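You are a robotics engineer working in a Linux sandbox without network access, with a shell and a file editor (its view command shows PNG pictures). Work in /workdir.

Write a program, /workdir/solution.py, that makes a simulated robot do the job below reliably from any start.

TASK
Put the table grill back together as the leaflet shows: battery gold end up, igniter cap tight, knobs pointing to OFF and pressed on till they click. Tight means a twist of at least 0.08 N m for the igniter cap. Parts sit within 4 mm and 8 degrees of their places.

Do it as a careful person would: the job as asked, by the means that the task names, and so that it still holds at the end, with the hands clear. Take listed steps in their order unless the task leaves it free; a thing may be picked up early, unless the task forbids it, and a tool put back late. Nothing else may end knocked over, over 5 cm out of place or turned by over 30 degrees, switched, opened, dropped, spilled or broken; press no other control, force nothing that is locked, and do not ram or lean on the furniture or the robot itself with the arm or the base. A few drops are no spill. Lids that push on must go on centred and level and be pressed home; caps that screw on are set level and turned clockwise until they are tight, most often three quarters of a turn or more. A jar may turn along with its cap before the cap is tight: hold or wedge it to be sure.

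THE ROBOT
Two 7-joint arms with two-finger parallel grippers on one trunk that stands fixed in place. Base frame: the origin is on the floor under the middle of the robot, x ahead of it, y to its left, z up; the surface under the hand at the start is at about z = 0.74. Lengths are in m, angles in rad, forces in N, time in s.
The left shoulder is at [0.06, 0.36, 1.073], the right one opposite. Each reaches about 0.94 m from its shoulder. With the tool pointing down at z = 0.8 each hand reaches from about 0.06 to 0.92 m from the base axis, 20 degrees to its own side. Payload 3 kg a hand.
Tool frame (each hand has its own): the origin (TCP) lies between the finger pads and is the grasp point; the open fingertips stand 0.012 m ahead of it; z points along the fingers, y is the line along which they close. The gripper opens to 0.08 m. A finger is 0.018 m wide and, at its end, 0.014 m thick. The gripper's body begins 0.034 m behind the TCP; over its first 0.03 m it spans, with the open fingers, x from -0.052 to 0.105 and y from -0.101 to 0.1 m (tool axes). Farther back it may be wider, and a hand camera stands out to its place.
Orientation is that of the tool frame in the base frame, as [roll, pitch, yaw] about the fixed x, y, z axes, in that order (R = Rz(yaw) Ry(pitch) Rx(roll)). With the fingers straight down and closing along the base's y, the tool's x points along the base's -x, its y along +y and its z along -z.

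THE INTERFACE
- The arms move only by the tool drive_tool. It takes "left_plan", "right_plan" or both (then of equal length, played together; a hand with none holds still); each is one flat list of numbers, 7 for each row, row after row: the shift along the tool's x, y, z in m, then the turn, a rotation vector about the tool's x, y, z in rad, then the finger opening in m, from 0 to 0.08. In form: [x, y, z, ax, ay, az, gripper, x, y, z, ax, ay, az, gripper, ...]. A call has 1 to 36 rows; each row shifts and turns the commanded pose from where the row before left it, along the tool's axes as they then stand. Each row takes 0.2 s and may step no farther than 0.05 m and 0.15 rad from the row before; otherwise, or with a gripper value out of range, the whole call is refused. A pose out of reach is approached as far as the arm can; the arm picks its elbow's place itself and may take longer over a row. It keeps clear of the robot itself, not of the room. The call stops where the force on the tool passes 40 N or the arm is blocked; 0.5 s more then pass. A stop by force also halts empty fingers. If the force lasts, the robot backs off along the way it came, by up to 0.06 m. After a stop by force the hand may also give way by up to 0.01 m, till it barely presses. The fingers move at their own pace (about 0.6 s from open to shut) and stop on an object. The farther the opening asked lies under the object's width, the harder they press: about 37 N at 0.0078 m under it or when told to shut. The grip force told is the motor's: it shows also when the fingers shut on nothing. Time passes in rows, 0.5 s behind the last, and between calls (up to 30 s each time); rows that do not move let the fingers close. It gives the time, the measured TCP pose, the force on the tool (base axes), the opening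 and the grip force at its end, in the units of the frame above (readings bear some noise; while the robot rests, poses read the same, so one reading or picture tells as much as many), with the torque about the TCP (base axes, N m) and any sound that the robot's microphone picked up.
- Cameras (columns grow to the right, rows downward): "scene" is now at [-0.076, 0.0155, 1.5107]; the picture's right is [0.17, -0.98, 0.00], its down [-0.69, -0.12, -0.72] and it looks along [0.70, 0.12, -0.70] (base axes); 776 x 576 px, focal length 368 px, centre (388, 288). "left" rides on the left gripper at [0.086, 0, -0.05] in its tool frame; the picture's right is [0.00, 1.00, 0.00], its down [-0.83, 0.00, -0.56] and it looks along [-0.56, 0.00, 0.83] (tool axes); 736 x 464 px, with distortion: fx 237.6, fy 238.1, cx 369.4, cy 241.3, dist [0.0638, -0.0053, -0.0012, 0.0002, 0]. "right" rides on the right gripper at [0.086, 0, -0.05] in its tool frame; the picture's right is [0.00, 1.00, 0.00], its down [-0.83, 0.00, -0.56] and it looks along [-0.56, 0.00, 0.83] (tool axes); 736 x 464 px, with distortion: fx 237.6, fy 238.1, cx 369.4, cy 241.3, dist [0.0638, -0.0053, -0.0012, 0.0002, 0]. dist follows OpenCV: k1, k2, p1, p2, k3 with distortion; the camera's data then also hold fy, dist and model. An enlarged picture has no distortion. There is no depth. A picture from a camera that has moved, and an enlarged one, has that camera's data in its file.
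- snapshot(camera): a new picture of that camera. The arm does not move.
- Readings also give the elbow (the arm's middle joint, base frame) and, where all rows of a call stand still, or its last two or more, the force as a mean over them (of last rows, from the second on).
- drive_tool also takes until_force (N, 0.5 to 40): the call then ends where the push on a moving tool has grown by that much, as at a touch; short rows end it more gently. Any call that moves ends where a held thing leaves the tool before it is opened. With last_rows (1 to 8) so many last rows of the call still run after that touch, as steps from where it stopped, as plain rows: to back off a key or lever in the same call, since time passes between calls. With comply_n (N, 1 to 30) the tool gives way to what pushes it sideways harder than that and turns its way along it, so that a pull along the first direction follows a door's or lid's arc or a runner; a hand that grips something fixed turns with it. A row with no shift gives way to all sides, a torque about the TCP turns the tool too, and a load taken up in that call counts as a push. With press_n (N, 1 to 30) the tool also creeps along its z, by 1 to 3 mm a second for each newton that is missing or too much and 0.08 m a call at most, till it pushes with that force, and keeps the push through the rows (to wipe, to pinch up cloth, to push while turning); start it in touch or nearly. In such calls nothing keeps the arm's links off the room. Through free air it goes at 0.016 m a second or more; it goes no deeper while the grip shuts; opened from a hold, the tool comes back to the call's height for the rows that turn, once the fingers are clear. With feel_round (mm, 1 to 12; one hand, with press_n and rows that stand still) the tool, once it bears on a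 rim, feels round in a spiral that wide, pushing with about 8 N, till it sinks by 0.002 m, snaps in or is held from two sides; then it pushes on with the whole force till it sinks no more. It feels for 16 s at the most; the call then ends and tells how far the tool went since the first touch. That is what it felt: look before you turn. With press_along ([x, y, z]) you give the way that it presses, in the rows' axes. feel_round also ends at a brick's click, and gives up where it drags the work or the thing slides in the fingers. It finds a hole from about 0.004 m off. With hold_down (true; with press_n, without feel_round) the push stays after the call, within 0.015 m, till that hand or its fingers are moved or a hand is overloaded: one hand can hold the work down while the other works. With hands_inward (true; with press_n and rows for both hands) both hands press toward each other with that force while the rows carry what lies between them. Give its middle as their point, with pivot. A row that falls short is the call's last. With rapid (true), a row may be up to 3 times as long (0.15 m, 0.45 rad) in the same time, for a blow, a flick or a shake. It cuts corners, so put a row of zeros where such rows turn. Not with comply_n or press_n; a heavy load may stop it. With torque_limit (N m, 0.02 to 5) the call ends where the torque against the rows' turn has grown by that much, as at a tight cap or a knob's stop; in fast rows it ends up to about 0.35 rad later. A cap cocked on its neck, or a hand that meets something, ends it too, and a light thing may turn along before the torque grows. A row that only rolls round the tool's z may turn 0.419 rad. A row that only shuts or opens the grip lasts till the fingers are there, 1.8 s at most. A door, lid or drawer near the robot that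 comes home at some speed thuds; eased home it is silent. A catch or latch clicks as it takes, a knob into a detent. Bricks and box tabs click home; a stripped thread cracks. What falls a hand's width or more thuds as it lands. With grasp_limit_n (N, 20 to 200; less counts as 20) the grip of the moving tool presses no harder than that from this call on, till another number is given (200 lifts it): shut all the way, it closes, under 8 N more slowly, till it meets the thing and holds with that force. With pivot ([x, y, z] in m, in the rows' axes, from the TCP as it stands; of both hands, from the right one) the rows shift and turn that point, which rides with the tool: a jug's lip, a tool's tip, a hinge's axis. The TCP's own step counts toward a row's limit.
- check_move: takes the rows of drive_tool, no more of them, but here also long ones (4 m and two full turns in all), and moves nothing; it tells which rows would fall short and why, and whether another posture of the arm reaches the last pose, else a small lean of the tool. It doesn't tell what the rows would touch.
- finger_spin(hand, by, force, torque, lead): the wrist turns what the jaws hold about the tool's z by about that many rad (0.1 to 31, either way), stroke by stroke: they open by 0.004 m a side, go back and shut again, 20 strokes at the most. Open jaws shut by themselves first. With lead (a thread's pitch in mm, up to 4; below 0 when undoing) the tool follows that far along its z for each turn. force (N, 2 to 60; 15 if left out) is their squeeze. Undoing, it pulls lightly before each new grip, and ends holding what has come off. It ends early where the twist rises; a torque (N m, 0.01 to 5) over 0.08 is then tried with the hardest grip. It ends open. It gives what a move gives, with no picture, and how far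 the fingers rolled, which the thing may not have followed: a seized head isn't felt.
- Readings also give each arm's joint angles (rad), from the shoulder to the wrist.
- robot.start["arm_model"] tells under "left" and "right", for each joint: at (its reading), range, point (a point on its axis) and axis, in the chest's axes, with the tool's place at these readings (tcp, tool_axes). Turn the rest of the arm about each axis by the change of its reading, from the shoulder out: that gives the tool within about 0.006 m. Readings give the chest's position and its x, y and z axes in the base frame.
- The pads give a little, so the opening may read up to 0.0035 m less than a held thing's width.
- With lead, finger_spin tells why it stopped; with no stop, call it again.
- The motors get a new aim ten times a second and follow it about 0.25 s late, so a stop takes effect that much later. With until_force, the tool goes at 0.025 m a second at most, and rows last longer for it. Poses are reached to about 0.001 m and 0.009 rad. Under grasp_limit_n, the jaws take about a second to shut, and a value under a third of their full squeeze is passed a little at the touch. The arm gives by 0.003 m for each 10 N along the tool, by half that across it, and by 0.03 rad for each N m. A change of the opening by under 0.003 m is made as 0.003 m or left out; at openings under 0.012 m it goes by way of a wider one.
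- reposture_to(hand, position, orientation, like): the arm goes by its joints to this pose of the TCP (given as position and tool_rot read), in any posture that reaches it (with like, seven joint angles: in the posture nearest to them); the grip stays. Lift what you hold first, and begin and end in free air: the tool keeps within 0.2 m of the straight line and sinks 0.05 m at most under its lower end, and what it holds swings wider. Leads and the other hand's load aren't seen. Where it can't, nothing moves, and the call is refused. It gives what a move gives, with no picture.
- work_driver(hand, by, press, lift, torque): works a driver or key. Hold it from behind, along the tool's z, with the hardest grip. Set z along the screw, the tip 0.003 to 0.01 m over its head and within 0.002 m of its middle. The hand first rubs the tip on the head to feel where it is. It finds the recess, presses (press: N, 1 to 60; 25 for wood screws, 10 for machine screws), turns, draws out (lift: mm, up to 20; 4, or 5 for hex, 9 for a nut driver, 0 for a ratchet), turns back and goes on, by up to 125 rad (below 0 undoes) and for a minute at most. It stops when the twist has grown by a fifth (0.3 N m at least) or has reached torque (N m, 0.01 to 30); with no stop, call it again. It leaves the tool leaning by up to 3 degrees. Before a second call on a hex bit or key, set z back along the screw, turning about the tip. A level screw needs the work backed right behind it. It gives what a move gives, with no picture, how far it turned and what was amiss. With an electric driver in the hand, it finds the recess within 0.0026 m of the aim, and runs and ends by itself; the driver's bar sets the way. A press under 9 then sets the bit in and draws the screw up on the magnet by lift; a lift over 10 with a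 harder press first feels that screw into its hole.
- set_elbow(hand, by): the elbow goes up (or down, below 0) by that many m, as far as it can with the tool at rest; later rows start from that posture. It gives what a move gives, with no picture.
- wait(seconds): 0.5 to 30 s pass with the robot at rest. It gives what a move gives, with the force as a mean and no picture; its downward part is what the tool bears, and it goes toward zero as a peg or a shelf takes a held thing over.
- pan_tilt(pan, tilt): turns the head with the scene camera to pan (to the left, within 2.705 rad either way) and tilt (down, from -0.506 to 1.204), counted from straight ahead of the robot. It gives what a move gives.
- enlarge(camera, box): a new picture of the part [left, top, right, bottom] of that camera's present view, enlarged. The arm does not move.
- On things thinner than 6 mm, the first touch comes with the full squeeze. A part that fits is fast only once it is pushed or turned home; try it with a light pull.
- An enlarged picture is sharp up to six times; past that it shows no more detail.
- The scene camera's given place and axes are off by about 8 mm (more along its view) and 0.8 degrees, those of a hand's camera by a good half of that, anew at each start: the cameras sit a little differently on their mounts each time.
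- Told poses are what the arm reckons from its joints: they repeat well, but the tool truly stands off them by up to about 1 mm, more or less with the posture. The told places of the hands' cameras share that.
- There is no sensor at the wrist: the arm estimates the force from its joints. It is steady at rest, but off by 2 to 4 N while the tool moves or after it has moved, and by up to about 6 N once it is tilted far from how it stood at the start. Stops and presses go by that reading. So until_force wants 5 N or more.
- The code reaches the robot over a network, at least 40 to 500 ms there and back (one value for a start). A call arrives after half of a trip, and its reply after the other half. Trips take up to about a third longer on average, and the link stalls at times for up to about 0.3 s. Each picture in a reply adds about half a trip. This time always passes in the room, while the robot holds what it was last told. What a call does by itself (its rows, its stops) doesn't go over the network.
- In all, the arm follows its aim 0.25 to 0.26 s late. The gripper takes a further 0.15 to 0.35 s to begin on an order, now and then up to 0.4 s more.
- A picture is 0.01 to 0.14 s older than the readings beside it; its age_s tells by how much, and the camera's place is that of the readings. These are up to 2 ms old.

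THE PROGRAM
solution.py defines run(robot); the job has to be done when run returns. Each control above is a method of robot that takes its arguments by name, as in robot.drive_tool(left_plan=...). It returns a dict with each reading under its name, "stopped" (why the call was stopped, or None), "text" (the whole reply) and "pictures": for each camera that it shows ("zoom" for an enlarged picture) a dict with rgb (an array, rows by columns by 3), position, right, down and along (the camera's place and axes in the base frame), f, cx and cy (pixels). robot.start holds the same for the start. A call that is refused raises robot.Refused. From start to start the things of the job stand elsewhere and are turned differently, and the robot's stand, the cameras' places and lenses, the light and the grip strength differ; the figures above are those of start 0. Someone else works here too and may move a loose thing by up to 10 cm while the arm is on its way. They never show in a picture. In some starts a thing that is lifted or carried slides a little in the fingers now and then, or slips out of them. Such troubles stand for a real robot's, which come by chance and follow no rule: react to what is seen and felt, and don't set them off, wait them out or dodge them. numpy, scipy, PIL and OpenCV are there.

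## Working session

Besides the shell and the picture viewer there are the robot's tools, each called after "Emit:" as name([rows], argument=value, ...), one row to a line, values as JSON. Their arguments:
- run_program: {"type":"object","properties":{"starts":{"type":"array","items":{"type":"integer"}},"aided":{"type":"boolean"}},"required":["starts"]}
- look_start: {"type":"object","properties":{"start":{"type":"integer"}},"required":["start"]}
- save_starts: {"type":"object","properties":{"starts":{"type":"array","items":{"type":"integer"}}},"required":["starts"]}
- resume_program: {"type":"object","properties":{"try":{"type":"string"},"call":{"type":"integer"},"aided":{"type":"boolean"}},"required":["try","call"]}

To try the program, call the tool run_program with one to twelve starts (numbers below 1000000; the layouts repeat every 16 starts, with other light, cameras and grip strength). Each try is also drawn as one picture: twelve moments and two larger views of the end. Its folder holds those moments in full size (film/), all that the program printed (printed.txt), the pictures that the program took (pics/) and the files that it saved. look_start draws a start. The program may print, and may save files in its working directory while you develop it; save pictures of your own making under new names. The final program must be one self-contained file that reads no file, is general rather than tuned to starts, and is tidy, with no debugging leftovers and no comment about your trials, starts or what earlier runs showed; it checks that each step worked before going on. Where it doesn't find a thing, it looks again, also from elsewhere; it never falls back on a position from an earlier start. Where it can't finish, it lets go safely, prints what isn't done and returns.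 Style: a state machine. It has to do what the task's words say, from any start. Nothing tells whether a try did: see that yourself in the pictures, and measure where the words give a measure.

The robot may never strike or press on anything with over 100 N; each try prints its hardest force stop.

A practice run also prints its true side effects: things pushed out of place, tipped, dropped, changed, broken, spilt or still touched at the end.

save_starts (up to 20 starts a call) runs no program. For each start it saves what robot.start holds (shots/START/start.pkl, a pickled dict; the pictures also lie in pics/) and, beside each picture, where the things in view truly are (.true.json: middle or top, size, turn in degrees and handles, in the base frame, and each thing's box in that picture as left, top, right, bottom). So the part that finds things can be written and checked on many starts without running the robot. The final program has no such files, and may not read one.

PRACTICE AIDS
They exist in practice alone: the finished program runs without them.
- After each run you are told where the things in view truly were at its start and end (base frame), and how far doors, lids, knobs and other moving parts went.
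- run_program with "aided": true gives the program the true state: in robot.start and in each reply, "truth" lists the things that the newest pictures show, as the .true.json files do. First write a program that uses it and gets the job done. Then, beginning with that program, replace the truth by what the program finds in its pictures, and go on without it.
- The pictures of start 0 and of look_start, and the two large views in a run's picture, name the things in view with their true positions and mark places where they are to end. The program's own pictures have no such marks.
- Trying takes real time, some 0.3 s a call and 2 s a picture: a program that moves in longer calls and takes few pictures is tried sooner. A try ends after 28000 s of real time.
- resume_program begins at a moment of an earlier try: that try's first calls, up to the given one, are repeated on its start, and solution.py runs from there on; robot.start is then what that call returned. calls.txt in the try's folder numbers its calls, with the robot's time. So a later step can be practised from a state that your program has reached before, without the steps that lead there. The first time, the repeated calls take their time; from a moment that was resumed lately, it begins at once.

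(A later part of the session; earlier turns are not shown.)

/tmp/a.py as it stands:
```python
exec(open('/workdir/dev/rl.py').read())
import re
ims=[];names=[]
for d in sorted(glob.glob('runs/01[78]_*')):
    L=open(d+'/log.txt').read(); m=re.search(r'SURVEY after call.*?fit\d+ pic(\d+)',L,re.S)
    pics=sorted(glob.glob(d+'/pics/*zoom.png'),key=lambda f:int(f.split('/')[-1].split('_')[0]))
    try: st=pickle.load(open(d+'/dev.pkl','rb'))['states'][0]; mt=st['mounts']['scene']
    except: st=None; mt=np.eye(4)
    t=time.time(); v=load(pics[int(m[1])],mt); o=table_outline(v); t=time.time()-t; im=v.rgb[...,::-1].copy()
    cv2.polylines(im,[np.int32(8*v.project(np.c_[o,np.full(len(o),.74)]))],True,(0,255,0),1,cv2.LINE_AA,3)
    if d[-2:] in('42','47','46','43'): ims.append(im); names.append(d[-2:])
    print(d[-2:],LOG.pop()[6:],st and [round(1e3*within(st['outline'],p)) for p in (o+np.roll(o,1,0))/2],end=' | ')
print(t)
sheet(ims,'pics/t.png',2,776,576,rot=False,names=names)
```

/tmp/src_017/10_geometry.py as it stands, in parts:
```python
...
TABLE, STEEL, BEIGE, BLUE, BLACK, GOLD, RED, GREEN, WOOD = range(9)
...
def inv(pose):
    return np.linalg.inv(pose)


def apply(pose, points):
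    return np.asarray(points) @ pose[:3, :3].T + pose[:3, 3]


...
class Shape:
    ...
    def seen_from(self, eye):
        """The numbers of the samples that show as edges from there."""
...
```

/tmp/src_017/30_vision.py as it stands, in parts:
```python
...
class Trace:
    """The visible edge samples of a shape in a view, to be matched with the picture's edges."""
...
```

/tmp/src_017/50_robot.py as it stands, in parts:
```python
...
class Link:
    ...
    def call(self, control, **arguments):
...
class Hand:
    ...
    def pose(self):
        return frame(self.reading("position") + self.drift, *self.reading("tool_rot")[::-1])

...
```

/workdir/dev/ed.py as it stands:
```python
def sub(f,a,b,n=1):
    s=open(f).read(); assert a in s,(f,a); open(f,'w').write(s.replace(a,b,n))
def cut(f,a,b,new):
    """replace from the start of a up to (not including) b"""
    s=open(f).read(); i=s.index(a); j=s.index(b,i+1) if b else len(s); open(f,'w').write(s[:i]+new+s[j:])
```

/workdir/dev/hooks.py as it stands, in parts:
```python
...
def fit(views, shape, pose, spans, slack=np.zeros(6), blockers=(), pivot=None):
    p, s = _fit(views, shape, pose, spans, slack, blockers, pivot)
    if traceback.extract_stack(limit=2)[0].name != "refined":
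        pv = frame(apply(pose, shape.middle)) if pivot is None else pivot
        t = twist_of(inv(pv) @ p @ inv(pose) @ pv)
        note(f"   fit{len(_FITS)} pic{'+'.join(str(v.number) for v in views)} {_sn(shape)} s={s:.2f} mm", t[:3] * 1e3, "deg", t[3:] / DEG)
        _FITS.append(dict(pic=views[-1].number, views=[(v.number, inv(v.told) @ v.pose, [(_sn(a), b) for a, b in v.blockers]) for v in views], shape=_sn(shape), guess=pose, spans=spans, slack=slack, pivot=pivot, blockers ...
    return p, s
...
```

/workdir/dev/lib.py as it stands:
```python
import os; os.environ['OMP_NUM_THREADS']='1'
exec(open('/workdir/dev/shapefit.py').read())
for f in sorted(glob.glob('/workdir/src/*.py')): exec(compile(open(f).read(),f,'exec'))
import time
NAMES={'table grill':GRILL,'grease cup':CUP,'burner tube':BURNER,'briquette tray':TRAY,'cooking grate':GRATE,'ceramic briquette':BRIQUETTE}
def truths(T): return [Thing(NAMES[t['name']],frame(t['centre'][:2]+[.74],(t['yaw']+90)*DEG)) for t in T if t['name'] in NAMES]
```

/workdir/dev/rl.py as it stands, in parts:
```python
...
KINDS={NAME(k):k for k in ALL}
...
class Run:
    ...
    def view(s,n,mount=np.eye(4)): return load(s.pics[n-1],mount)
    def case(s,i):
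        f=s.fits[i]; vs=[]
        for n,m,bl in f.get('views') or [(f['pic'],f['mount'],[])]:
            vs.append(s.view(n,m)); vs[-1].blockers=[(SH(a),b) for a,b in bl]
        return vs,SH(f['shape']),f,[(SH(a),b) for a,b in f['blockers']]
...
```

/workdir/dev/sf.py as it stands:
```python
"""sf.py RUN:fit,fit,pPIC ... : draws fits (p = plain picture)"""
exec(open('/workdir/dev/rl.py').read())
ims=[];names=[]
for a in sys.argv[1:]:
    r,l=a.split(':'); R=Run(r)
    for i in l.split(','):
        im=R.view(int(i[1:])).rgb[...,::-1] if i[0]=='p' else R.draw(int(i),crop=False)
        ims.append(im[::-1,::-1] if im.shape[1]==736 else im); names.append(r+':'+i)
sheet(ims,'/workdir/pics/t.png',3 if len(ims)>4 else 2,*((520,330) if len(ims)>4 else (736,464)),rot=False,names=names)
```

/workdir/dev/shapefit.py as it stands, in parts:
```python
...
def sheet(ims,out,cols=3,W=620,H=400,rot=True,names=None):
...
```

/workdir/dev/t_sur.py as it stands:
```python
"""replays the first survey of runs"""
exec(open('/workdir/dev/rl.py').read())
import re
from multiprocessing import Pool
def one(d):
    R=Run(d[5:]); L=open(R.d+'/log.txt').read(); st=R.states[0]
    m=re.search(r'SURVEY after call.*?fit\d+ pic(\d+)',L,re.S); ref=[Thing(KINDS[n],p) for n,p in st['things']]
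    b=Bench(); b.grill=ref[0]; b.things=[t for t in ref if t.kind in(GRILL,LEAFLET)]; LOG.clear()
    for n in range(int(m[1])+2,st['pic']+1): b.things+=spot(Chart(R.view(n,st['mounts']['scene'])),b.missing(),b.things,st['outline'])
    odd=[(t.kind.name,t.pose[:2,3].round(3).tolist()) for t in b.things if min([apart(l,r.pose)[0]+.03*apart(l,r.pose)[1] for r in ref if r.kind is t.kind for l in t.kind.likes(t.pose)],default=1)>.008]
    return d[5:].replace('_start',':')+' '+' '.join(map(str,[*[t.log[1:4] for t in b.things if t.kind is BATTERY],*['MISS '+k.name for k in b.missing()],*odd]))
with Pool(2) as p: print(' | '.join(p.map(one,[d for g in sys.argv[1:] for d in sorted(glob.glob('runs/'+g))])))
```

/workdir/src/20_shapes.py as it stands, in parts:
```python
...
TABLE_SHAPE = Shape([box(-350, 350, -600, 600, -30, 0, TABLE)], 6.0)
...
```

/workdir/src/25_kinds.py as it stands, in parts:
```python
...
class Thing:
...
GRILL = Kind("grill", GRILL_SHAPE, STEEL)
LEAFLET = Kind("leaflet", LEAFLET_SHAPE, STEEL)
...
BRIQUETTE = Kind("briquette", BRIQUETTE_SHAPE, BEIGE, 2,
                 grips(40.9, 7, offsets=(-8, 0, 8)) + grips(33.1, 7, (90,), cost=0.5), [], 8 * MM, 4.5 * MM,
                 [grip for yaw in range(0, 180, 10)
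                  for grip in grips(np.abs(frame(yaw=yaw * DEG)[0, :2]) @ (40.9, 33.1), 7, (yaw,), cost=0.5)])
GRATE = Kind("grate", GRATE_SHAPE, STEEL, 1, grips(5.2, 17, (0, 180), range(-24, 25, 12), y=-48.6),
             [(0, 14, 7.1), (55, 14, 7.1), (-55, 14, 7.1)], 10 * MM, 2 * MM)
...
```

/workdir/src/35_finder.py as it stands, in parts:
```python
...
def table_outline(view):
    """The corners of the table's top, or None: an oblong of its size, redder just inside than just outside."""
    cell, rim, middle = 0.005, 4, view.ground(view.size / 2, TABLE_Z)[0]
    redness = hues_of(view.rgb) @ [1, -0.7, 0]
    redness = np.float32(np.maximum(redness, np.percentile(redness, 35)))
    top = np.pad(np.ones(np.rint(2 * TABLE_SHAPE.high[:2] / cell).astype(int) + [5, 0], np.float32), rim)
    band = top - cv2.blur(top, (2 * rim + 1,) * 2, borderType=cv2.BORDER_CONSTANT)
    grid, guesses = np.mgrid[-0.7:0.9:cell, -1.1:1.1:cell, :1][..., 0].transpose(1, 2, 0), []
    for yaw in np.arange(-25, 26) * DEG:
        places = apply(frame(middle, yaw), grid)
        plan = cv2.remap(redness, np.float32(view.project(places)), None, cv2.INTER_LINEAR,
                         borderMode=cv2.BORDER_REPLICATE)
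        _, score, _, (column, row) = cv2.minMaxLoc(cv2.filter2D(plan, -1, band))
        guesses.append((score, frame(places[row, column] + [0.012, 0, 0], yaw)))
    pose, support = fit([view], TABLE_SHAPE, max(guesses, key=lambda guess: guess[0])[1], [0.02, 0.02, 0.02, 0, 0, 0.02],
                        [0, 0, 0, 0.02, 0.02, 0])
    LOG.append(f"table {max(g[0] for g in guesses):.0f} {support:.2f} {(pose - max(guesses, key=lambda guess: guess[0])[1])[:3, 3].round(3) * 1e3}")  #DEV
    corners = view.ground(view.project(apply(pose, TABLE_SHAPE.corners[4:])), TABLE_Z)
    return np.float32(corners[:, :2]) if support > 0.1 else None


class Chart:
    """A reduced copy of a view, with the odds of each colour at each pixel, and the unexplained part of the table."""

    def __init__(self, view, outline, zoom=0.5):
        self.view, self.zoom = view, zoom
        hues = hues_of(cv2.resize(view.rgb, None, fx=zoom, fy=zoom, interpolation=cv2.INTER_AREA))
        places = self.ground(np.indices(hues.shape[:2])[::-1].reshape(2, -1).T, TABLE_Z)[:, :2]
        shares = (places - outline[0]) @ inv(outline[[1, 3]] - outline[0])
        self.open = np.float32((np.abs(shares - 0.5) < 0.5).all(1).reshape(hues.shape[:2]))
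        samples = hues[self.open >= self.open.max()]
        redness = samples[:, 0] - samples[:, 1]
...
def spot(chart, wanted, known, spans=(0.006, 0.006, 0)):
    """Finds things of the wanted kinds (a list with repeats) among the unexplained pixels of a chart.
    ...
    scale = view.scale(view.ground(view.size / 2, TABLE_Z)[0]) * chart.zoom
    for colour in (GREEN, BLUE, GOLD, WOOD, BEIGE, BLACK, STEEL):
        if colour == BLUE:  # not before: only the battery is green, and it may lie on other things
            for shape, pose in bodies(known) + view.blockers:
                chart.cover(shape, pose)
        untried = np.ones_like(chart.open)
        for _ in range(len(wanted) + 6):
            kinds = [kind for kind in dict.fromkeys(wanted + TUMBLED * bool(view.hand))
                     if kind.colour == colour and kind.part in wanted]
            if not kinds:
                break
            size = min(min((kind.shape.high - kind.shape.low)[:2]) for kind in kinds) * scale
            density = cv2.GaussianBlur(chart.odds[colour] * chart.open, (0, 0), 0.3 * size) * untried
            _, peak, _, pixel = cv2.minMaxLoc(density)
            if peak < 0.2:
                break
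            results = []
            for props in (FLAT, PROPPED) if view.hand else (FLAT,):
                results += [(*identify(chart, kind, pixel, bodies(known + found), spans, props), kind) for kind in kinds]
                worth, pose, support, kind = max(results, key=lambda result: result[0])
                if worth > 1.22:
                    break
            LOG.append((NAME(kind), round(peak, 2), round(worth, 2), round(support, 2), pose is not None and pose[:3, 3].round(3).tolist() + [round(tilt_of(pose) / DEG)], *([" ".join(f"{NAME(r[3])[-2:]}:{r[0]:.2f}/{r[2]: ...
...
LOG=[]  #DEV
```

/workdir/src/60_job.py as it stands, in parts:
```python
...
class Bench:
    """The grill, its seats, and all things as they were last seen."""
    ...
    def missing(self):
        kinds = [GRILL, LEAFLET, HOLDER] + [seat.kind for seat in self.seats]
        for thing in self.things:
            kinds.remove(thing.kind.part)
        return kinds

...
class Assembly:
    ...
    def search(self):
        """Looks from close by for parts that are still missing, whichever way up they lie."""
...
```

```bash
cd /workdir; python3 - <<'E'
exec(open('/workdir/dev/ed.py').read())
F='/workdir/src/35_finder.py'
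cut(F,'    pose, support = fit([view], TABLE_SHAPE','\n\nclass Chart','''    pose = max(guesses, key=lambda guess: guess[0])[1]
    support = fit([view], TABLE_SHAPE, pose, [0.02, 0.02, 0.02, 0, 0, 0.02], [0, 0, 0, 0.02, 0.02, 0])[1]
    LOG.append(f"table {support:.2f}")  #DEV
    return np.float32(apply(pose, TABLE_SHAPE.corners[4:])[:, :2]) if support > 0.5 else None
''')
E
sed -i "s/mt=st\['mounts'\]\['scene'\]/mt=np.eye(4)/" /tmp/a.py; sed -i "s/'42','47','46','43'/'42','47'/" /tmp/a.py; python3 /tmp/a.py; python3 - <<'E'
exec(open('/workdir/dev/ed.py').read())
sub('/workdir/dev/t_sur.py',"Chart(R.view(n,st['mounts']['scene'])),b.missing(),b.things,st['outline'])","Chart(R.view(n,st['mounts']['scene']),o),b.missing(),b.things)")
sub('/workdir/dev/t_sur.py',"    for n in range(int","    o=table_outline(R.view(int(m[1])+1,st['mounts']['scene']))\n    for n in range(int")
E
time python3 dev/t_sur.py '013*' '014*' '017*' '018_start4[013-9]' '018_start5*'
```

```text
32 0.79 [-2, 9, 8, -8] | 33 0.87 [28, 10, -22, -9] | 34 0.78 [6, 5, 3, -4] | 35 0.89 [27, 4, -22, -4] | 36 0.84 [16, 15, -5, -13] | 37 0.84 [24, -15, -15, 12] | 38 0.78 [12, -5, -6, 7] | 39 0.75 [3, 13, 4, -14] | 40 0.85 [-1, 0, 9, -4] | 41 0.91 [6, -10, 1, 3] | 42 0.86 None | 43 0.79 [-11, 13, 18, -14] | 44 0.78 [-4, -6, 12, 2] | 45 0.92 [0, -3, 7, 0] | 46 0.77 [3, 4, 2, -2] | 47 0.89 [28, 14, -21, -19] | 48 0.92 [-4, 4, 11, -6] | 49 0.91 [-5, 29, 16, -31] | 50 0.84 [-4, 7, 13, -11] | 51 0.88 [26, -5, -17, -3] | 0.6645815372467041
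013:0 (0.83, 1.24, 0.84) | 013:1 (0.8, 1.22, 0.82) | 013:10 (0.81, 1.23, 0.83) | 013:11 (0.84, 1.23, 0.83) | 013:12 (0.82, 1.25, 0.85) | 013:13 (0.81, 1.2, 0.81) | 013:2 (0.84, 1.21, 0.82) | 013:3 (0.83, 1.2, 0.79) | 013:5 (0.83, 1.23, 0.83) | 013:6 (0.78, 1.25, 0.86) | 013:8 (0.81, 1.23, 0.82) ('grease cup', [0.834, -0.205]) | 013:9 (0.82, 1.19, 0.77) | 014:17 (0.82, 1.16, 0.75) | 014:18 (0.85, 1.22, 0.82) | 014:19 (0.82, 1.15, 0.75) | 014:21 (0.85, 1.17, 0.77) | 014:22 (0.8, 1.22, 0.83) | 014:24 (0.79, 1.2, 0.81) | 014:25 (0.83, 1.23, 0.82) | 014:26 (0.81, 1.21, 0.81) | 014:28 (0.82, 1.21, 0.81) | 014:29 (0.67, 1.21, 0.84) MISS grate ('briquette', [0.711, -0.09]) | 014:30 (0.82, 1.16, 0.75) | 014:31 (0.81, 1.2, 0.81) | 017:32 (0.81, 1.25, 0.86) ('battery', [0.759, -0.289]) ('briquette', [0.671, -0.015]) ('briquette', [0.682, -0.113]) ('briquette', [0.751, -0.09]) ('knob', [0.644, -0.204]) ('igniter cap', [0.668, -0.285]) | 017:33 (0.81, 1.23, 0.83) ('battery', [0.83, -0.231]) ('briquette', [0.655, -0.092]) ('briquette', [0.683, -0.018]) ('briquette', [0.717, -0.08]) ('igniter cap', [0.637, -0.26]) ('knob', [0.704, -0.162]) ('burner', [0.684, 0.605]) | 017:34 (0.85, 1.22, 0.82) ('battery', [0.685, -0.397]) ('knob', [0.67, -0.317]) ('igniter cap', [0.737, -0.336]) ('briquette', [0.692, -0.223]) ('briquette', [0.699, -0.134]) ('burner', [0.739, 0.383]) ('burner', [0.74, 0.443]) | 017:35 (0.83, 1.26, 0.86) ('battery', [0.728, -0.274]) ('briquette', [0.686, -0.142]) ('briquette', [0.748, -0.1]) ('briquette', [0.752, -0.032]) ('igniter cap', [0.665, -0.331]) ('knob', [0.802, -0.232]) ('burner', [0.644, 0.462]) | 017:36 (0.8, 1.2, 0.81) ('battery', [0.785, -0.401]) ('briquette', [0.661, -0.214]) ('briquette', [0.721, -0.213]) ('knob', [0.663, -0.299]) ('briquette', [0.678, -0.134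]) ('burner', [0.691, 0.355]) | 017:37 (0.83, 1.22, 0.82) ('battery', [0.742, -0.343]) ('briquette', [0.686, -0.15]) ('igniter cap', [0.647, -0.303]) ('knob', [0.748, -0.232]) ('burner', [0.686, 0.409]) | 017:38 (0.8, 1.24, 0.84) ('battery', [0.842, -0.406]) ('briquette', [0.677, -0.238]) ('briquette', [0.66, -0.174]) ('briquette', [0.762, -0.254]) ('knob', [0.642, -0.34]) ('igniter cap', [0.749, -0.43]) ('burner', [0.711, 0.356]) | 017:39 (0.81, 1.24, 0.83) ('battery', [0.785, -0.355]) ('briquette', [0.682, -0.197]) ('briquette', [0.756, -0.156]) ('briquette', [0.757, -0.091]) ('knob', [0.665, -0.293]) ('grease cup', [0.804, -0.286]) ('burner', [0.673, 0.411]) | 018:40 (0.81, 1.18, 0.78) | 018:41 (0.82, 1.22, 0.82) | 018:43 (0.86, 1.19, 0.79) | 018:44 (0.83, 1.22, 0.82) | 018:45 (0.82, 1.21, 0.82) | 018:46 (0.81, 1.22, 0.82) | 018:47 (0.81, 1.15, 0.76) | 018:48 (0.83, 1.22, 0.82) | 018:49 (0.79, 1.22, 0.81) | 018:50 (0.87, 1.17, 0.77) | 018:51 (0.83, 1.19, 0.79)
real	4m4.863s
user	7m7.903s
sys	0m9.559s
```

View /workdir/pics/t.png

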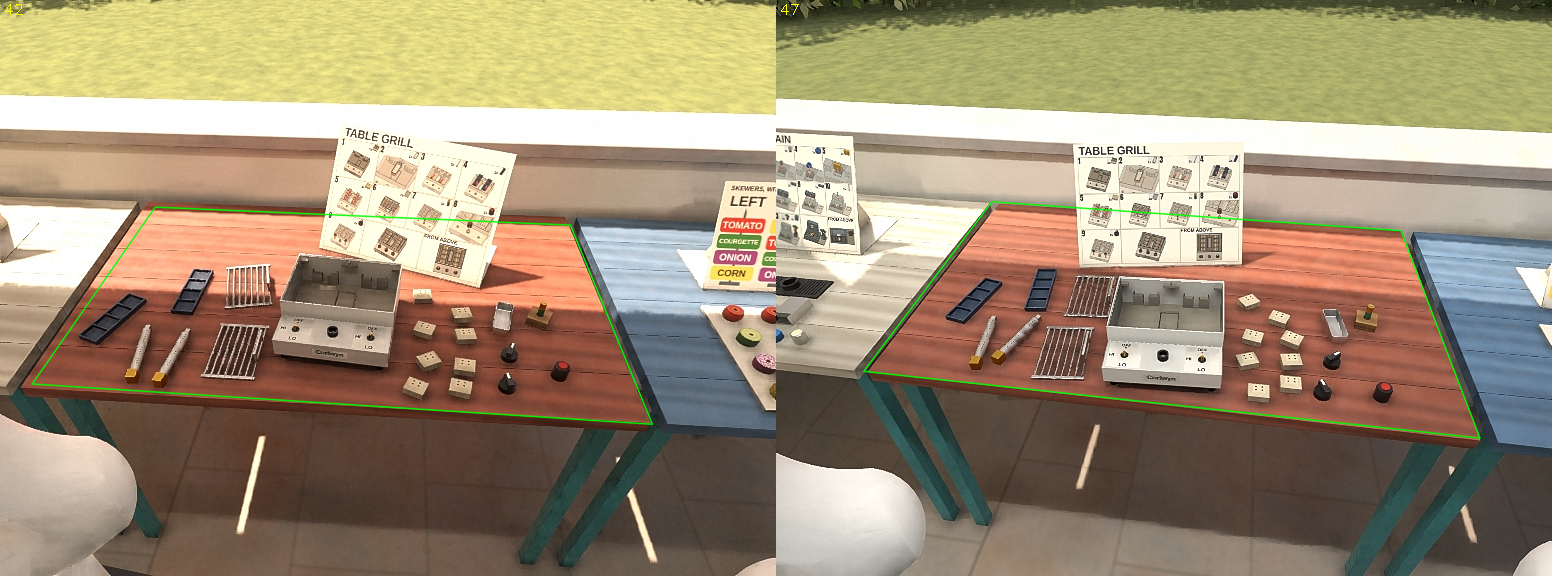

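```bash
cd /workdir; cat > /tmp/a.py <<'E'
exec(open('/workdir/dev/rl.py').read())
import re
R=Run('014_start29'); L=open(R.d+'/log.txt').read(); st=R.states[0]
m=re.search(r'SURVEY after call.*?fit\d+ pic(\d+)',L,re.S); ref=[Thing(KINDS[n],p) for n,p in st['things']]
b=Bench(); b.grill=ref[0]; b.things=[t for t in ref if t.kind in(GRILL,LEAFLET)]; o=table_outline(R.view(int(m[1])+1,st['mounts']['scene'])); ims=[]
pal=np.array([[60,70,140],[200,200,200],[150,230,240],[200,60,0],[0,0,0],[0,200,255],[0,0,255],[0,200,0],[0,110,120]],np.float32)
for n in range(int(m[1])+2,st['pic']+1):
    LOG.clear(); v=R.view(n,st['mounts']['scene']); c=Chart(v,o); f=spot(c,b.missing(),b.things); b.things+=f
    print(n,[t.log for t in f if t.log[2]<1.2],'REJ',[l for l in LOG if l[2]>.75])
    if n-int(m[1]) in (3,5): ims+=[v.rgb[...,::-1],np.uint8(np.einsum('kij,kc->ijc',c.odds,pal))]
print([(t.kind.name,t.pose[:2,3].round(3)) for t in ref if t.kind in (GRATE,BRIQUETTE)])
sheet(ims,'pics/t.png',2,600,445,rot=False)
E
python3 /tmp/a.py
```

```text
13 [] REJ []
14 [('briquette', 0.27, 1.12, 0.83, [0.803, -0.146, 0.74, 0]), ('briquette', 0.25, 1.1, 0.81, [0.887, -0.163, 0.74, 0]), ('briquette', 0.24, 1.13, 0.85, [0.895, -0.076, 0.74, 0]), ('briquette', 0.23, 1.12, 0.84, [0.796, -0.077, 0.74, 0]), ('briquette', 0.23, 1.08, 0.82, [0.711, -0.09, 0.74, 0]), ('briquette', 0.23, 1.14, 0.86, [0.73, -0.149, 0.74, 0])] REJ []
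15 [] REJ [('tray', 0.35, 1.11, 0.75, [0.836, 0.585, 0.74, 0])]
16 [('tray', 0.44, 1.11, 0.69, [0.836, 0.584, 0.74, 0])] REJ []
[('briquette', array([ 0.634, -0.159])), ('briquette', array([ 0.639, -0.074])), ('briquette', array([ 0.803, -0.146])), ('briquette', array([ 0.887, -0.163])), ('briquette', array([ 0.895, -0.076])), ('briquette', array([ 0.796, -0.077])), ('briquette', array([ 0.73 , -0.149])), ('grate', array([0.668, 0.328])), ('grate', array([0.85, 0.35]))]
```

View /workdir/pics/t.png

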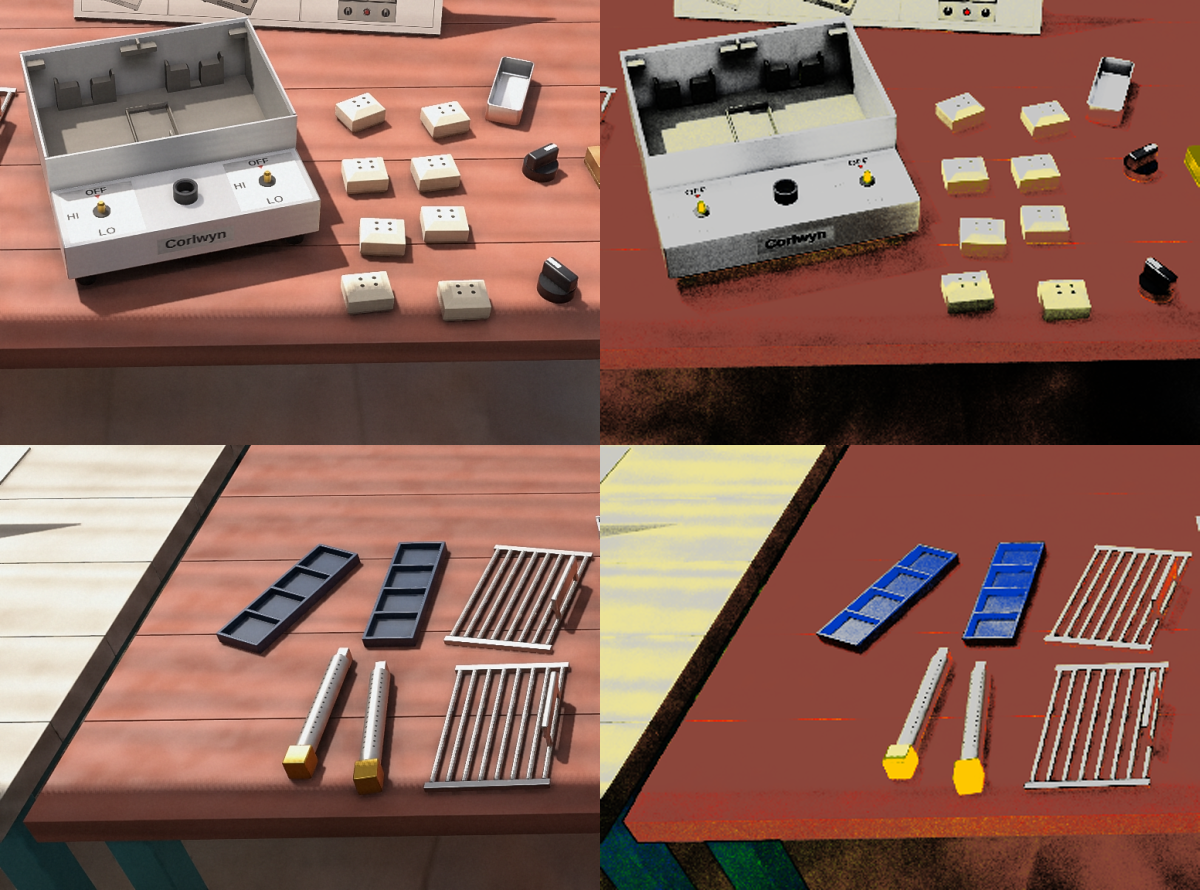

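```bash
cd /workdir; python3 - <<'E'
exec(open('/workdir/dev/ed.py').read())
F='/workdir/src/35_finder.py'
sub(F,'if peak < 0.2:','if peak < (0.2 if view.hand else 0.12):')
sub(F,'''                     if kind.colour == colour and kind.part in wanted]''','''                     if kind.part in wanted and (kind.colour == colour or kind is BRIQUETTE and colour == STEEL)]''')
E
python3 dev/lg.py 018_start44 | cut -c1-260 | uniq | head -30; python3 dev/lg.py 018_start50 | cut -c1-260 | uniq | head -40
```

```text
== /workdir/runs/018_start44
 |SU .86
38 grease cup r w36 l20 r0 x-12  up0 RELAY cpu 1 |AP .93 x3.5 |CA .97 z1.7 P3.9 |CH .92
54 grease cup l w36 l-0 r0 x-20  up0 cpu 1 |AP .98 |CA .54 |CA .54
   ! TROUBLE the grease cup has slipped in the fingers |CA .52 |CA .52 |CH .95 x2.4 |SU .85 x96.1 y-24.8
83 grease cup l w36 l15 r0 x-31  up8 cpu 0 |AP .88 |CA 0 |CA 0
   ! TROUBLE the grease cup has slipped in the fingers |CA .92 |CH .90 |SU .84
110 grease cup l w36 l15 r0 x-31  up8 cpu 0 |AP .98 |CA 0 |CA 0
   ! TROUBLE the grease cup has slipped in the fingers |CA .87 |CH .92 |SU .84
137 grease cup l w36 l15 r0 x-31  up8 cpu 0 |AP .97 |CA .98 |AI .81 |CH .86 y1.4 |CH .91
155 burner l w18 l15 r0 x-43  up19 cpu 2 |AP .91 x-3.4 |CA .98 z-1.2 |AI .81 |CH .80 |CH .73 |CH .71 |CH .80 x3 z6.5 R1.6 P7.1 |CH .77 |CH .81 |CH .81 |CH .81
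176 burner l w18 l15 r0 x-29  up19 cpu 1 |AP .96 |CA .96 z1.7 R-1.5 |AI .85 |CH .80 |CH .92 |RE .81 |RE .90
197 tray l w50 l20 r0 x-32  up2 cpu 1 |AP .89 |CA .89 |AI .92 z1.1 |CH .80 |CH .84 |CH .84 |CH .84
215 tray l w50 l20 r0 x-32  up2 cpu 0 |AP .88 |CA .84 |AI .85 z1.2 |CH .76 |CH .86 |RE .78 |RE .93
236 briq l w41 l-30 r0 x10  up1 cpu 2 |AP .84 |CA .82 P-3.2 |AI .97 x-1.1 y2 z1.1 |AI .88 |CH .96 |CH .77 |CH .76 |CH .76
254 briq l w41 l25 r0 x-10  up2 cpu 2 |AP .82 x3 y-4.5 |CA .91 z-1 |AI .92 x1.4 y-2.3 |AI .89 |CH .79 |CH .86
273 briq l w41 l25 r0 x6  up4 cpu 2 |AP .85 |CA .85 |AI .84 |AI .93 |CH .82 |CH .92
291 briq r w41 l-0 r0 x0  up0 RELAY cpu 2 |AP .76 y3.6 |CA .98 x1.3 z2 P-2.5 |CH .86 Y-1.4
308 briq l w41 l10 r0 x7  up4 cpu 1 |AP .84 |CA .95 |AI .80 y1.3 |AI .96 |CH .92 |CH .98
327 briq r w33 l-0 r0 x0  up0 RELAY cpu 1 |AP .88 |CA .87 z2.2 |CH .87
344 briq l w41 l25 r0 x-2  up2 cpu 1 |AP .88 |CA .89 y-1 |AI .78 y1.6 |AI .84 |CH .83 |CH .85
   ! TROUBLE there is no way to move a briquette |SU .82
   ! TROUBLE there is no way to move a briquette |SU .83
   ! TROUBLE there is no way to move a briquette |SU .82
   ! TROUBLE there is no way to move a briquette |SU .83
   ! TROUBLE there is no way to move a briquette |SU .82
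   ! TROUBLE there is no way to move a briquette |SU .83
   ! TROUBLE there is no way to move a briquette |SU .82
   ! TROUBLE there is no way to move a briquette |SU .83
   ! TROUBLE there is no way to move a briquette |SU .82
== /workdir/runs/018_start50
 |SU .86
38 grease cup r w36 l15 r0 x-31  up8 cpu 0 |AP .89 |CA 0 |CA 0
   ! TROUBLE the grease cup has slipped in the fingers |CA .90 |CH .89 y1.1 |SU .86
66 grease cup r w36 l15 r0 x-21  up5 cpu 0 |AP .87 |CA 0 |CA 1.00 x3.9 z-3.1 P17.4 |AI .84 x3.1 y-1 z-1
   ! TROUBLE the grease cup cannot be put in as it is held now |CA .96 x4.1 z7.2 P1.6 |CH .84 x7.9 y7.4 z1.1 |SU .87
97 grease cup r w36 l15 r0 x-31  up8 cpu 0 |AP .89 |CA 0 |CA 0
   ! TROUBLE the grease cup has slipped in the fingers |CA .90 x-1.2 |CH .88 |SU .85
125 grease cup r w36 l15 r0 x-21  up5 cpu 0 |AP .88 |CA 0 |CA .89 |AI .84 x3.1 |CH .87 x-2.4 |CH .69 |CH .84 x5.2 y-1.4 z2.7 P-1.4 |CH .96 x2.7 z2.8 R-2 P-2.9 |CH .79 y1.2 |CH .55 x3.4 |CH .78 x3.9 z3 R-1.2 P-1.8 |CH .83 x3.6 z2.9 P-3.6 |CH .84 y-1.7 |CH .66 x
150 grease cup l w36 l10 r0 x-21  up0 cpu 0 |AP .86 x3.4 |CA .89 x-2 z1.3 |AI .87 x3.3 |CA .97 x-1.9 P4.5 |AI .94 |CA 0 |CA 0
   ! TROUBLE the grease cup has slipped in the fingers |CA .98 x5.3 |CH .90 |SU .86
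192 grease cup l w36 l10 r0 x-21  up0 cpu 0 |AP .91 |CA .94 |AI .95 x2.6 y-1.9 |CH .91 |CH .90
210 burner l w18 l5 r-8 x-28  up8 cpu 3 |AP .96 |CA .52 |CA .60 x-10.6 z1.2 P-2.1 |AI .83
   ! c224 t516 l 14 uf z=85.0 w=17.4 F [1.3 -1.6 -0.3] e1.17 j3=0.2 stopped in row 4 (left hand): the force on the tool changed by as much as was asked; the commanded pose now lies on the row's line, as f |CA .16 x7.6 z6.1 P5.9 |CA .18 x9.3 z8.1 P10.6
   ! TROUBLE the burner has slipped in the fingers
   ! c229 t526 l 18 z=134.7 w=0 F [1.1 -1.6 -1.5] e1.30 j3=0.2 stopped in row 10 (left hand): the held thing left the tool; the commanded pose is now the measured one | stopped in row 10 (left hand): the 
   ! TROUBLE the burner has not arrived |SE .88 x-4.9 |SE .81 x-3.8 |SU .84 y4.1 Y1.4
241 burner l w18 l5 r-8 x-28  up8 cpu 2 |AP .95 |CA .94 |AI .81 x1.7 y-1.6 z-1 |CH .86 |CH .65 |CH .65 |CH .74 x5.5 y-1.9 z-6.4 R-3.4 P-1.7 Y-1.1 |CH .84 x-2.3 |CH .76 |CH .76 |CH .76
262 grate l w5 l10 r0 x-13  up0 RELAY cpu 2 |AP .91 |CA .74 |CH .88
278 burner l w19 l20 r0 x-68  up0 RELAY cpu 2 |AP .75 x3.6 y3.8 Y3.5
   ! TROUBLE there is no way to move a burner |SU .85
290 burner l w19 l20 r0 x-68  up0 RELAY cpu 2 |AP .74
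   ! TROUBLE there is no way to move a burner |SU .86
302 burner l w19 l15 r0 x-67  up0 RELAY cpu 2 |AP .72 Y3.2
   ! TROUBLE the burner is no longer where it was |SU .86
   ! TROUBLE there is no way to move a burner |SU .86
   ! TROUBLE there is no way to move a burner |SU .85
   ! TROUBLE there is no way to move a burner |SU .86
   ! TROUBLE there is no way to move a burner |SU .85
   ! TROUBLE there is no way to move a burner |SU .86
   ! TROUBLE there is no way to move a burner
```

```bash
cd /workdir; cat > /tmp/a.py <<'E'
exec(open('/workdir/dev/rl.py').read())
for n in (44,50):
    R=Run(f'018_start{n}')
    I=[i for i,f in enumerate(R.fits) if f['shape']in('grease cup','burner') and f['support']<.61 and f['pivot'] is not None]; print(n,[(i,R.fits[i]['pic'],round(R.fits[i]['support'],2)) for i in I])
    i=[i for i in I if R.fits[i]['support']==0][0]
    v,sh,f,bl=R.case(i); print(len(sh.seen_from(apply(inv(f['guess']),v[0].pose[:3,3]))),len(Trace(v[0],sh,f['guess'],bl).index),apply(inv(f['guess']),v[0].pose[:3,3]))
E
python3 /tmp/a.py
```

```text
44 [(23, 21, 0.54), (24, 21, 0.54), (25, 22, 0.52), (26, 22, 0.52), (33, 31, 0.0), (34, 31, 0.0), (39, 41, 0.0), (40, 41, 0.0)]
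148 0 [-0.126 -0.003  0.046]
50 [(18, 19, 0.0), (19, 19, 0.0), (26, 30, 0.0), (35, 42, 0.0), (36, 42, 0.0), (43, 53, 0.0), (64, 63, 0.0), (65, 63, 0.0), (81, 78, 0.52), (82, 78, 0.6), (84, 80, 0.16), (85, 80, 0.18)]
137 0 [-0.131 -0.001  0.046]
```

```bash
cd /workdir; python3 dev/sf.py 018_start44:23,33 018_start50:18,82,84,p95
```

```text
(no output)
```

View /workdir/pics/t.png

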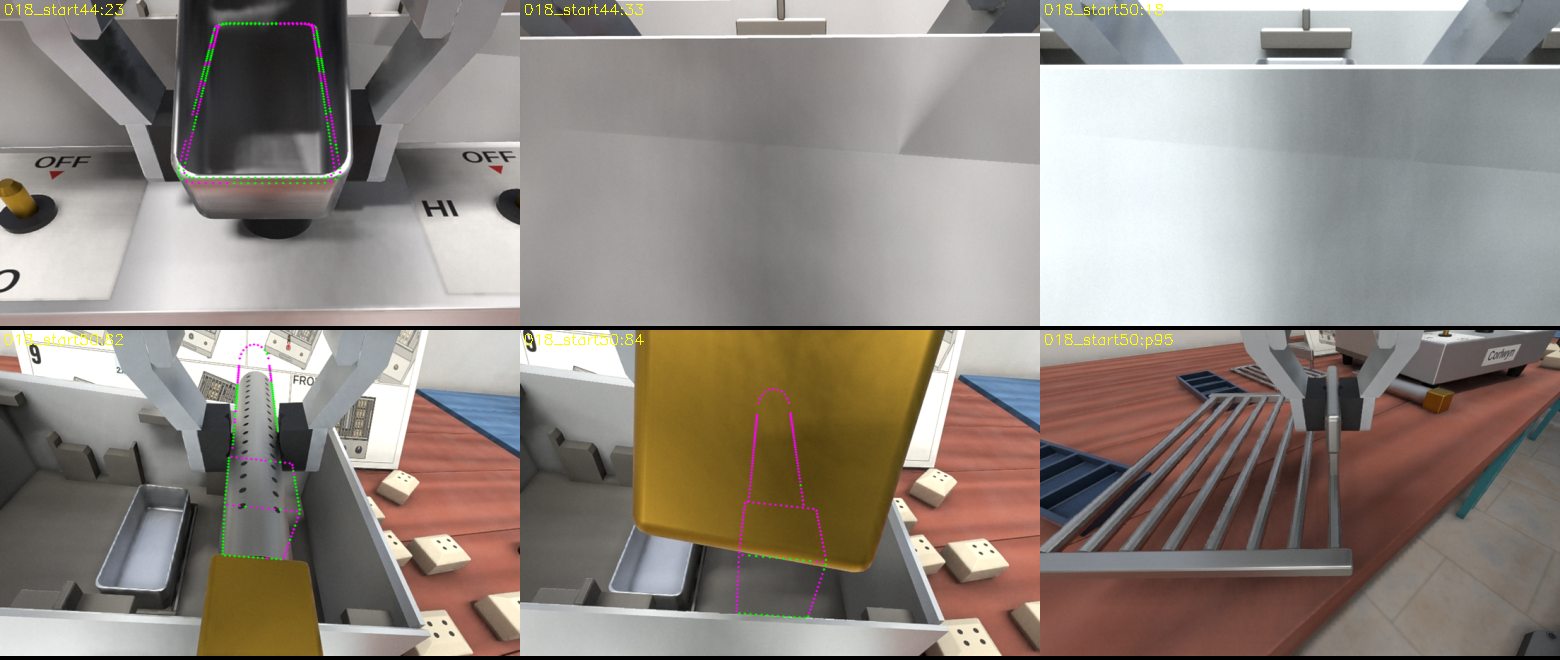

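```bash
cd /workdir; python3 dev/lg.py 018_start48 | cut -c1-200 | grep -A2 -E "battery" | head -5;  c=$(python3 dev/lg.py 018_start48 | grep -m1 -E "^[0-9]+ battery" | cut -d' ' -f1); python3 dev/lg.py 018_start48 $((c+7)) $((c+36)) | cut -c1-170 | grep -vE "^[A-Z_]+ after"; python3 dev/lg.py 018_start46 | cut -c1-200 | head -12; grep -m6 "missing" runs/018_start46/log.txt | cut -c1-330 | tail -4
```

```text
423 battery r w14 l15 r0 x-1  up2 cpu 0 |AP .95 |CA .99 P-1.2 |AI .82 |CA .99 R-1.4 P-3.6 |AI .81
   ! c445 t918 r 22 uf z=121.7 w=12.9 F [0.1 1.1 0 ] e1.17 j3=-0.1 stopped in row 9 (right hand): the force on the tool changed by as much as was asked; the commanded pose now lies on the row's line, 
   ! c452 t928 r 23 uf z=121.7 w=12.9 F [-0.5 0.8 -1.1] e1.17 j3=-0.1 stopped in row 10 (right hand): the force on the tool changed by as much as was asked; the commanded pose now lies on the row's li

 c430 t892 r 1 {'grasp_limit_n': 200} z=55.0 w=12.9 F [-1.0 0.1 -1.9] e1.24 j3=0.2
 c431 t894 r 5 z=94.7 w=12.9 F [-1.3 0.8 -1.3] e1.26 j3=0.2 err [0 -0.2 -0.3] [-1.0 1.0 -0.]
 c432 t898 r 17 z=148.4 w=12.9 F [-0.6 0.1 -1.3] e1.19 j3=-0.1 err [0.9 0.2 -0.3] [-1.0 -3.0 3.]
 fit182 pic100 battery s=0.99 mm [-0.9 -0.5 0.3] deg [0.9 -1.2 -0.2]
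 fit183 pic101 grill s=0.82 mm [0.1 0 -0.2] deg [0 0 0.]
 c437 t904 r 5 uf z=130.8 w=12.9 F [-0.5 0.1 -1.7] e1.19 j3=-0.1 err [0 0.6 -0.2] [1.0 -5.0 2.]
 c438 t909 r 22 uf z=90.3 w=12.9 F [1.8 2.8 2.5] e1.17 j3=-0.1 err [0.8 -0.9 2.7] [4.0 -2.0 3.]
 c439 t911 r 7 z=145.3 w=12.9 F [-0.6 -0.7 -0.9] e1.19 j3=-0.1 err [-1.0 -0.4 -2.7] [1.0 2.0 2.]
 fit184 pic102 battery s=0.99 mm [-0.2 -0.3 0.6] deg [-1.4 -3.6 0.1]
 fit185 pic103 grill s=0.81 mm [-0.1 0 0.4] deg [0 0 0.]
 c444 t916 r 4 uf z=131.5 w=12.9 F [0.1 1.1 -1.6] e1.17 j3=-0.1 err [0.1 -0.8 -0.4] [-1.0 1.0 -1.]
 c445 t918 r 22 uf z=121.7 w=12.9 F [0.1 1.1 0 ] e1.17 j3=-0.1 stopped in row 9 (right hand): the force on the tool changed by as much as was asked; the commanded pose no
 c446 t920 r 5 z=148.8 w=12.9 F [0.3 1.3 -1.2] e1.18 j3=-0.1 err [-0.4 -0.2 -0.1] [-1.0 1.0 -1.]
 fit186 pic104 battery s=0.97 mm [0.1 0.3 -0.2] deg [0.3 0.7 -0.1]
 fit187 pic105 grill s=0.85 mm [0 0.3 -0.1] deg [0 0 -0.]
 c451 t925 r 5 uf z=132.5 w=12.9 F [-0.5 0.3 -1.5] e1.18 j3=-0.1 err [0.2 -0.1 0.9] [-6.0 -2.0 0.]
 c452 t928 r 23 uf z=121.7 w=12.9 F [-0.5 0.8 -1.1] e1.17 j3=-0.1 stopped in row 10 (right hand): the force on the tool changed by as much as was asked; the commanded pos
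 c453 t945 r 10 {'press_n': 8, 'feel_round': 3} z=118.4 w=12.9 F [0.7 -0.4 4.1] e1.17 j3=-0.1 | the right tool went since the first touch: [0017, 0004, 0032]
 c454 t947 r 1 z=118.4 w=19.9 F [-0.4 -1.0 -2.3] e1.17 j3=-0.1
 c455 t949 r 5 z=178.2 w=19.9 F [0.2 -0.7 -3.4] e1.19 j3=-0.1 err [-0.9 -0.9 -5.2] [-10 6.0 -9.]
 fit188 pic106 grill s=0.89 mm [0.1 -0.1 0.2] deg [0 0 -0.]
 fit189 pic106 battery s=0.60 mm [0.3 0 0.3] deg [0 0.1 0 ]
 fit190 pic106 battery s=0.60 mm [0.3 0 0.3] deg [0 0.2 0 ]
 fit191 pic106 battery s=0.60 mm [0.3 0 0.3] deg [0 0.2 0 ]
 HOME ['aside 0.3 proud 0.3 turned 0.1'] drift [-0.2 -0.1 0.1]
 c458 t958 r 31 z=169.3 w=19.9 F [0 -1.4 -0.7] e1.21 j3=0.6 err [0.3 1.0 -0.6] [2.0 -1.0 0.]
 fit192 pic107 grill s=0.91 mm [-0.7 0.4 0.3] deg [0 0 0.]
 fit193 pic106+107 battery s=0.48 mm [0.3 0 0.3] deg [0 0.1 0 ]
 fit194 pic106+107 battery s=0.48 mm [0.3 0 0.2] deg [0 0.2 0 ]
 fit195 pic106+107 battery s=0.48 mm [0.3 0 0.2] deg [0 0.2 0 ]
 HOME ['aside 0.3 proud 0.3 turned 0.1'] drift [0.6 -0.5 -0.2]
== /workdir/runs/018_start46
 |SU .85
39 grease cup r w36 l10 r0 x-1  up0 RELAY cpu 1 |AP .97 |CA .99 z1.1 |CH .96
55 grease cup l w36 l15 r0 x-11  up5 cpu 0 |AP .91 |CA .92 x1.2 |AI .84 z-1.1 |CH .94 |CH .94
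75 burner l w18 l-0 r-8 x-14  up7 cpu 2 |AP .80
   ! c83 t173 l 16 z=133.6 w=0 F [-0.1 -0.3 0 ] e1.32 j3=0.4 stopped in row 8 (left hand): the held thing left the tool; the commanded pose is now the measured one | heard: thud | stopped in row 8 (le
   ! TROUBLE the burner has not arrived |SE .89 x-1.6 y5.9 Y4.6 |SU .86
95 burner l w18 l-0 r8 x0  up7 cpu 3 |AP .91 |CA .92 |AI .84 |CH .85 |CH .87
113 burner l w18 l-20 r-8 x30  up0 RELAY cpu 2 |AP .70 x-7.2 y-6.5
   ! TROUBLE the burner is no longer where it was |SU .87
129 burner l w18 l-20 r-8 x30  up0 RELAY cpu 2 |AP .70 x-7.5 y-5.9
   ! TROUBLE the burner is no longer where it was |SU .86
  missing ['burner'] [] cpu 1
  missing ['burner'] [] cpu 0
  missing [] [('briquette', 0.47, 1.25, 0.88, [0.835, 0.043, 0.74, 0]), ('briquette', 0.37, 1.09, 0.74, [0.887, 0.071, 0.74, 0]), ('briquette', 0.35, 1.13, 0.81, [0.763, 0.065, 0.74, 0]), ('briquette', 0.3, 1.08, 0.74, [0.629, 0.045, 0.74, 0]), ('tray', 0.24, 1.15, 0.94, [0.809, 0.563, 0.74, 0]), ('grate', 0.25, 1.32, 0.91, [0.6
  missing [] [] cpu 0
```

```bash
cd /workdir; grep -E "fit.* burner" runs/018_start46/log.txt | sed -n '5,7p' | cut -c1-60;  grep -A7 -m3 "^SEARCH" runs/018_start46/log.txt | grep -E "SEARCH|fit|missing" | cut -c1-250; python3 dev/sf.py 018_start48:182,186,189,p107 018_start46:p24,$(grep -E "fit.* burner" runs/018_start46/log.txt | sed -n '5p' | sed -E 's/.*fit([0-9]+).*/\1/'); grep -E "c43[78] |c445 " runs/018_start48/log.txt | cut -c1-700
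```

```text
   fit36 pic34 burner s=0.52 mm [-4.6 -8.8  0.2] deg [0.  0.
   fit38 pic35 burner s=0.92 mm [ 0.9  0.2 -0.6] deg [-0.3  
   fit41 pic37 burner s=0.87 mm [0.1 0.2 0. ] deg [-0.1  0. 
SEARCH after call 39
  missing [] [] cpu 0
   fit16 pic18 grease cup s=0.97 mm [1.  0.4 0.7] deg [0.  0.  0.1]
SEARCH after call 84
   fit33 pic26 burner s=0.89 mm [-1.6  5.9  0. ] deg [0.  0.  4.6]
  missing ['burner'] [] cpu 1
SEARCH after call 87
  missing ['burner'] [] cpu 0
   fit34 pic27 grill s=0.86 mm [ 0.  -0.1 -0.1] deg [ 0.   0.  -0.4]
  missing [] [('briquette', 0.47, 1.25, 0.88, [0.835, 0.043, 0.74, 0]), ('briquette', 0.37, 1.09, 0.74, [0.887, 0.071, 0.74, 0]), ('briquette', 0.35, 1.13, 0.81, [0.763, 0.065, 0.74, 0]), ('briquette', 0.3, 1.08, 0.74, [0.629, 0.045, 0.74, 0]), ('tra
SEARCH after call 95
  c437 t904 r 5 {'until_force': 8} z=130.8 w=12.9 F [-0.5  0.1 -1.7] e1.19 j3=-0.1  right joints allow a turn about the tool's z of: [1.571, -4.712]
  c438 t909 r 22 {'until_force': 8} z=90.3 w=12.9 F [1.8 2.8 2.5] e1.17 j3=-0.1  right joints allow a turn about the tool's z of: [1.571, -4.712]
  c445 t918 r 22 {'until_force': 8} z=121.7 w=12.9 F [0.1 1.1 0. ] e1.17 j3=-0.1 stopped in row 9 (right hand): the force on the tool changed by as much as was asked; the commanded pose now lies on the row's line, as far along as the tool got right joints allow a turn about the tool's z of: [1.571, -4.538] | stopped in row 9 (right hand): the force on the tool changed by as much as was asked; the commanded pose now lies on the row's line, as far along as the tool got
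   fit426 pic445 grill s=0.76 mm [ 0.2 -0.1 -0. ] deg [0. 0. 0.]
```

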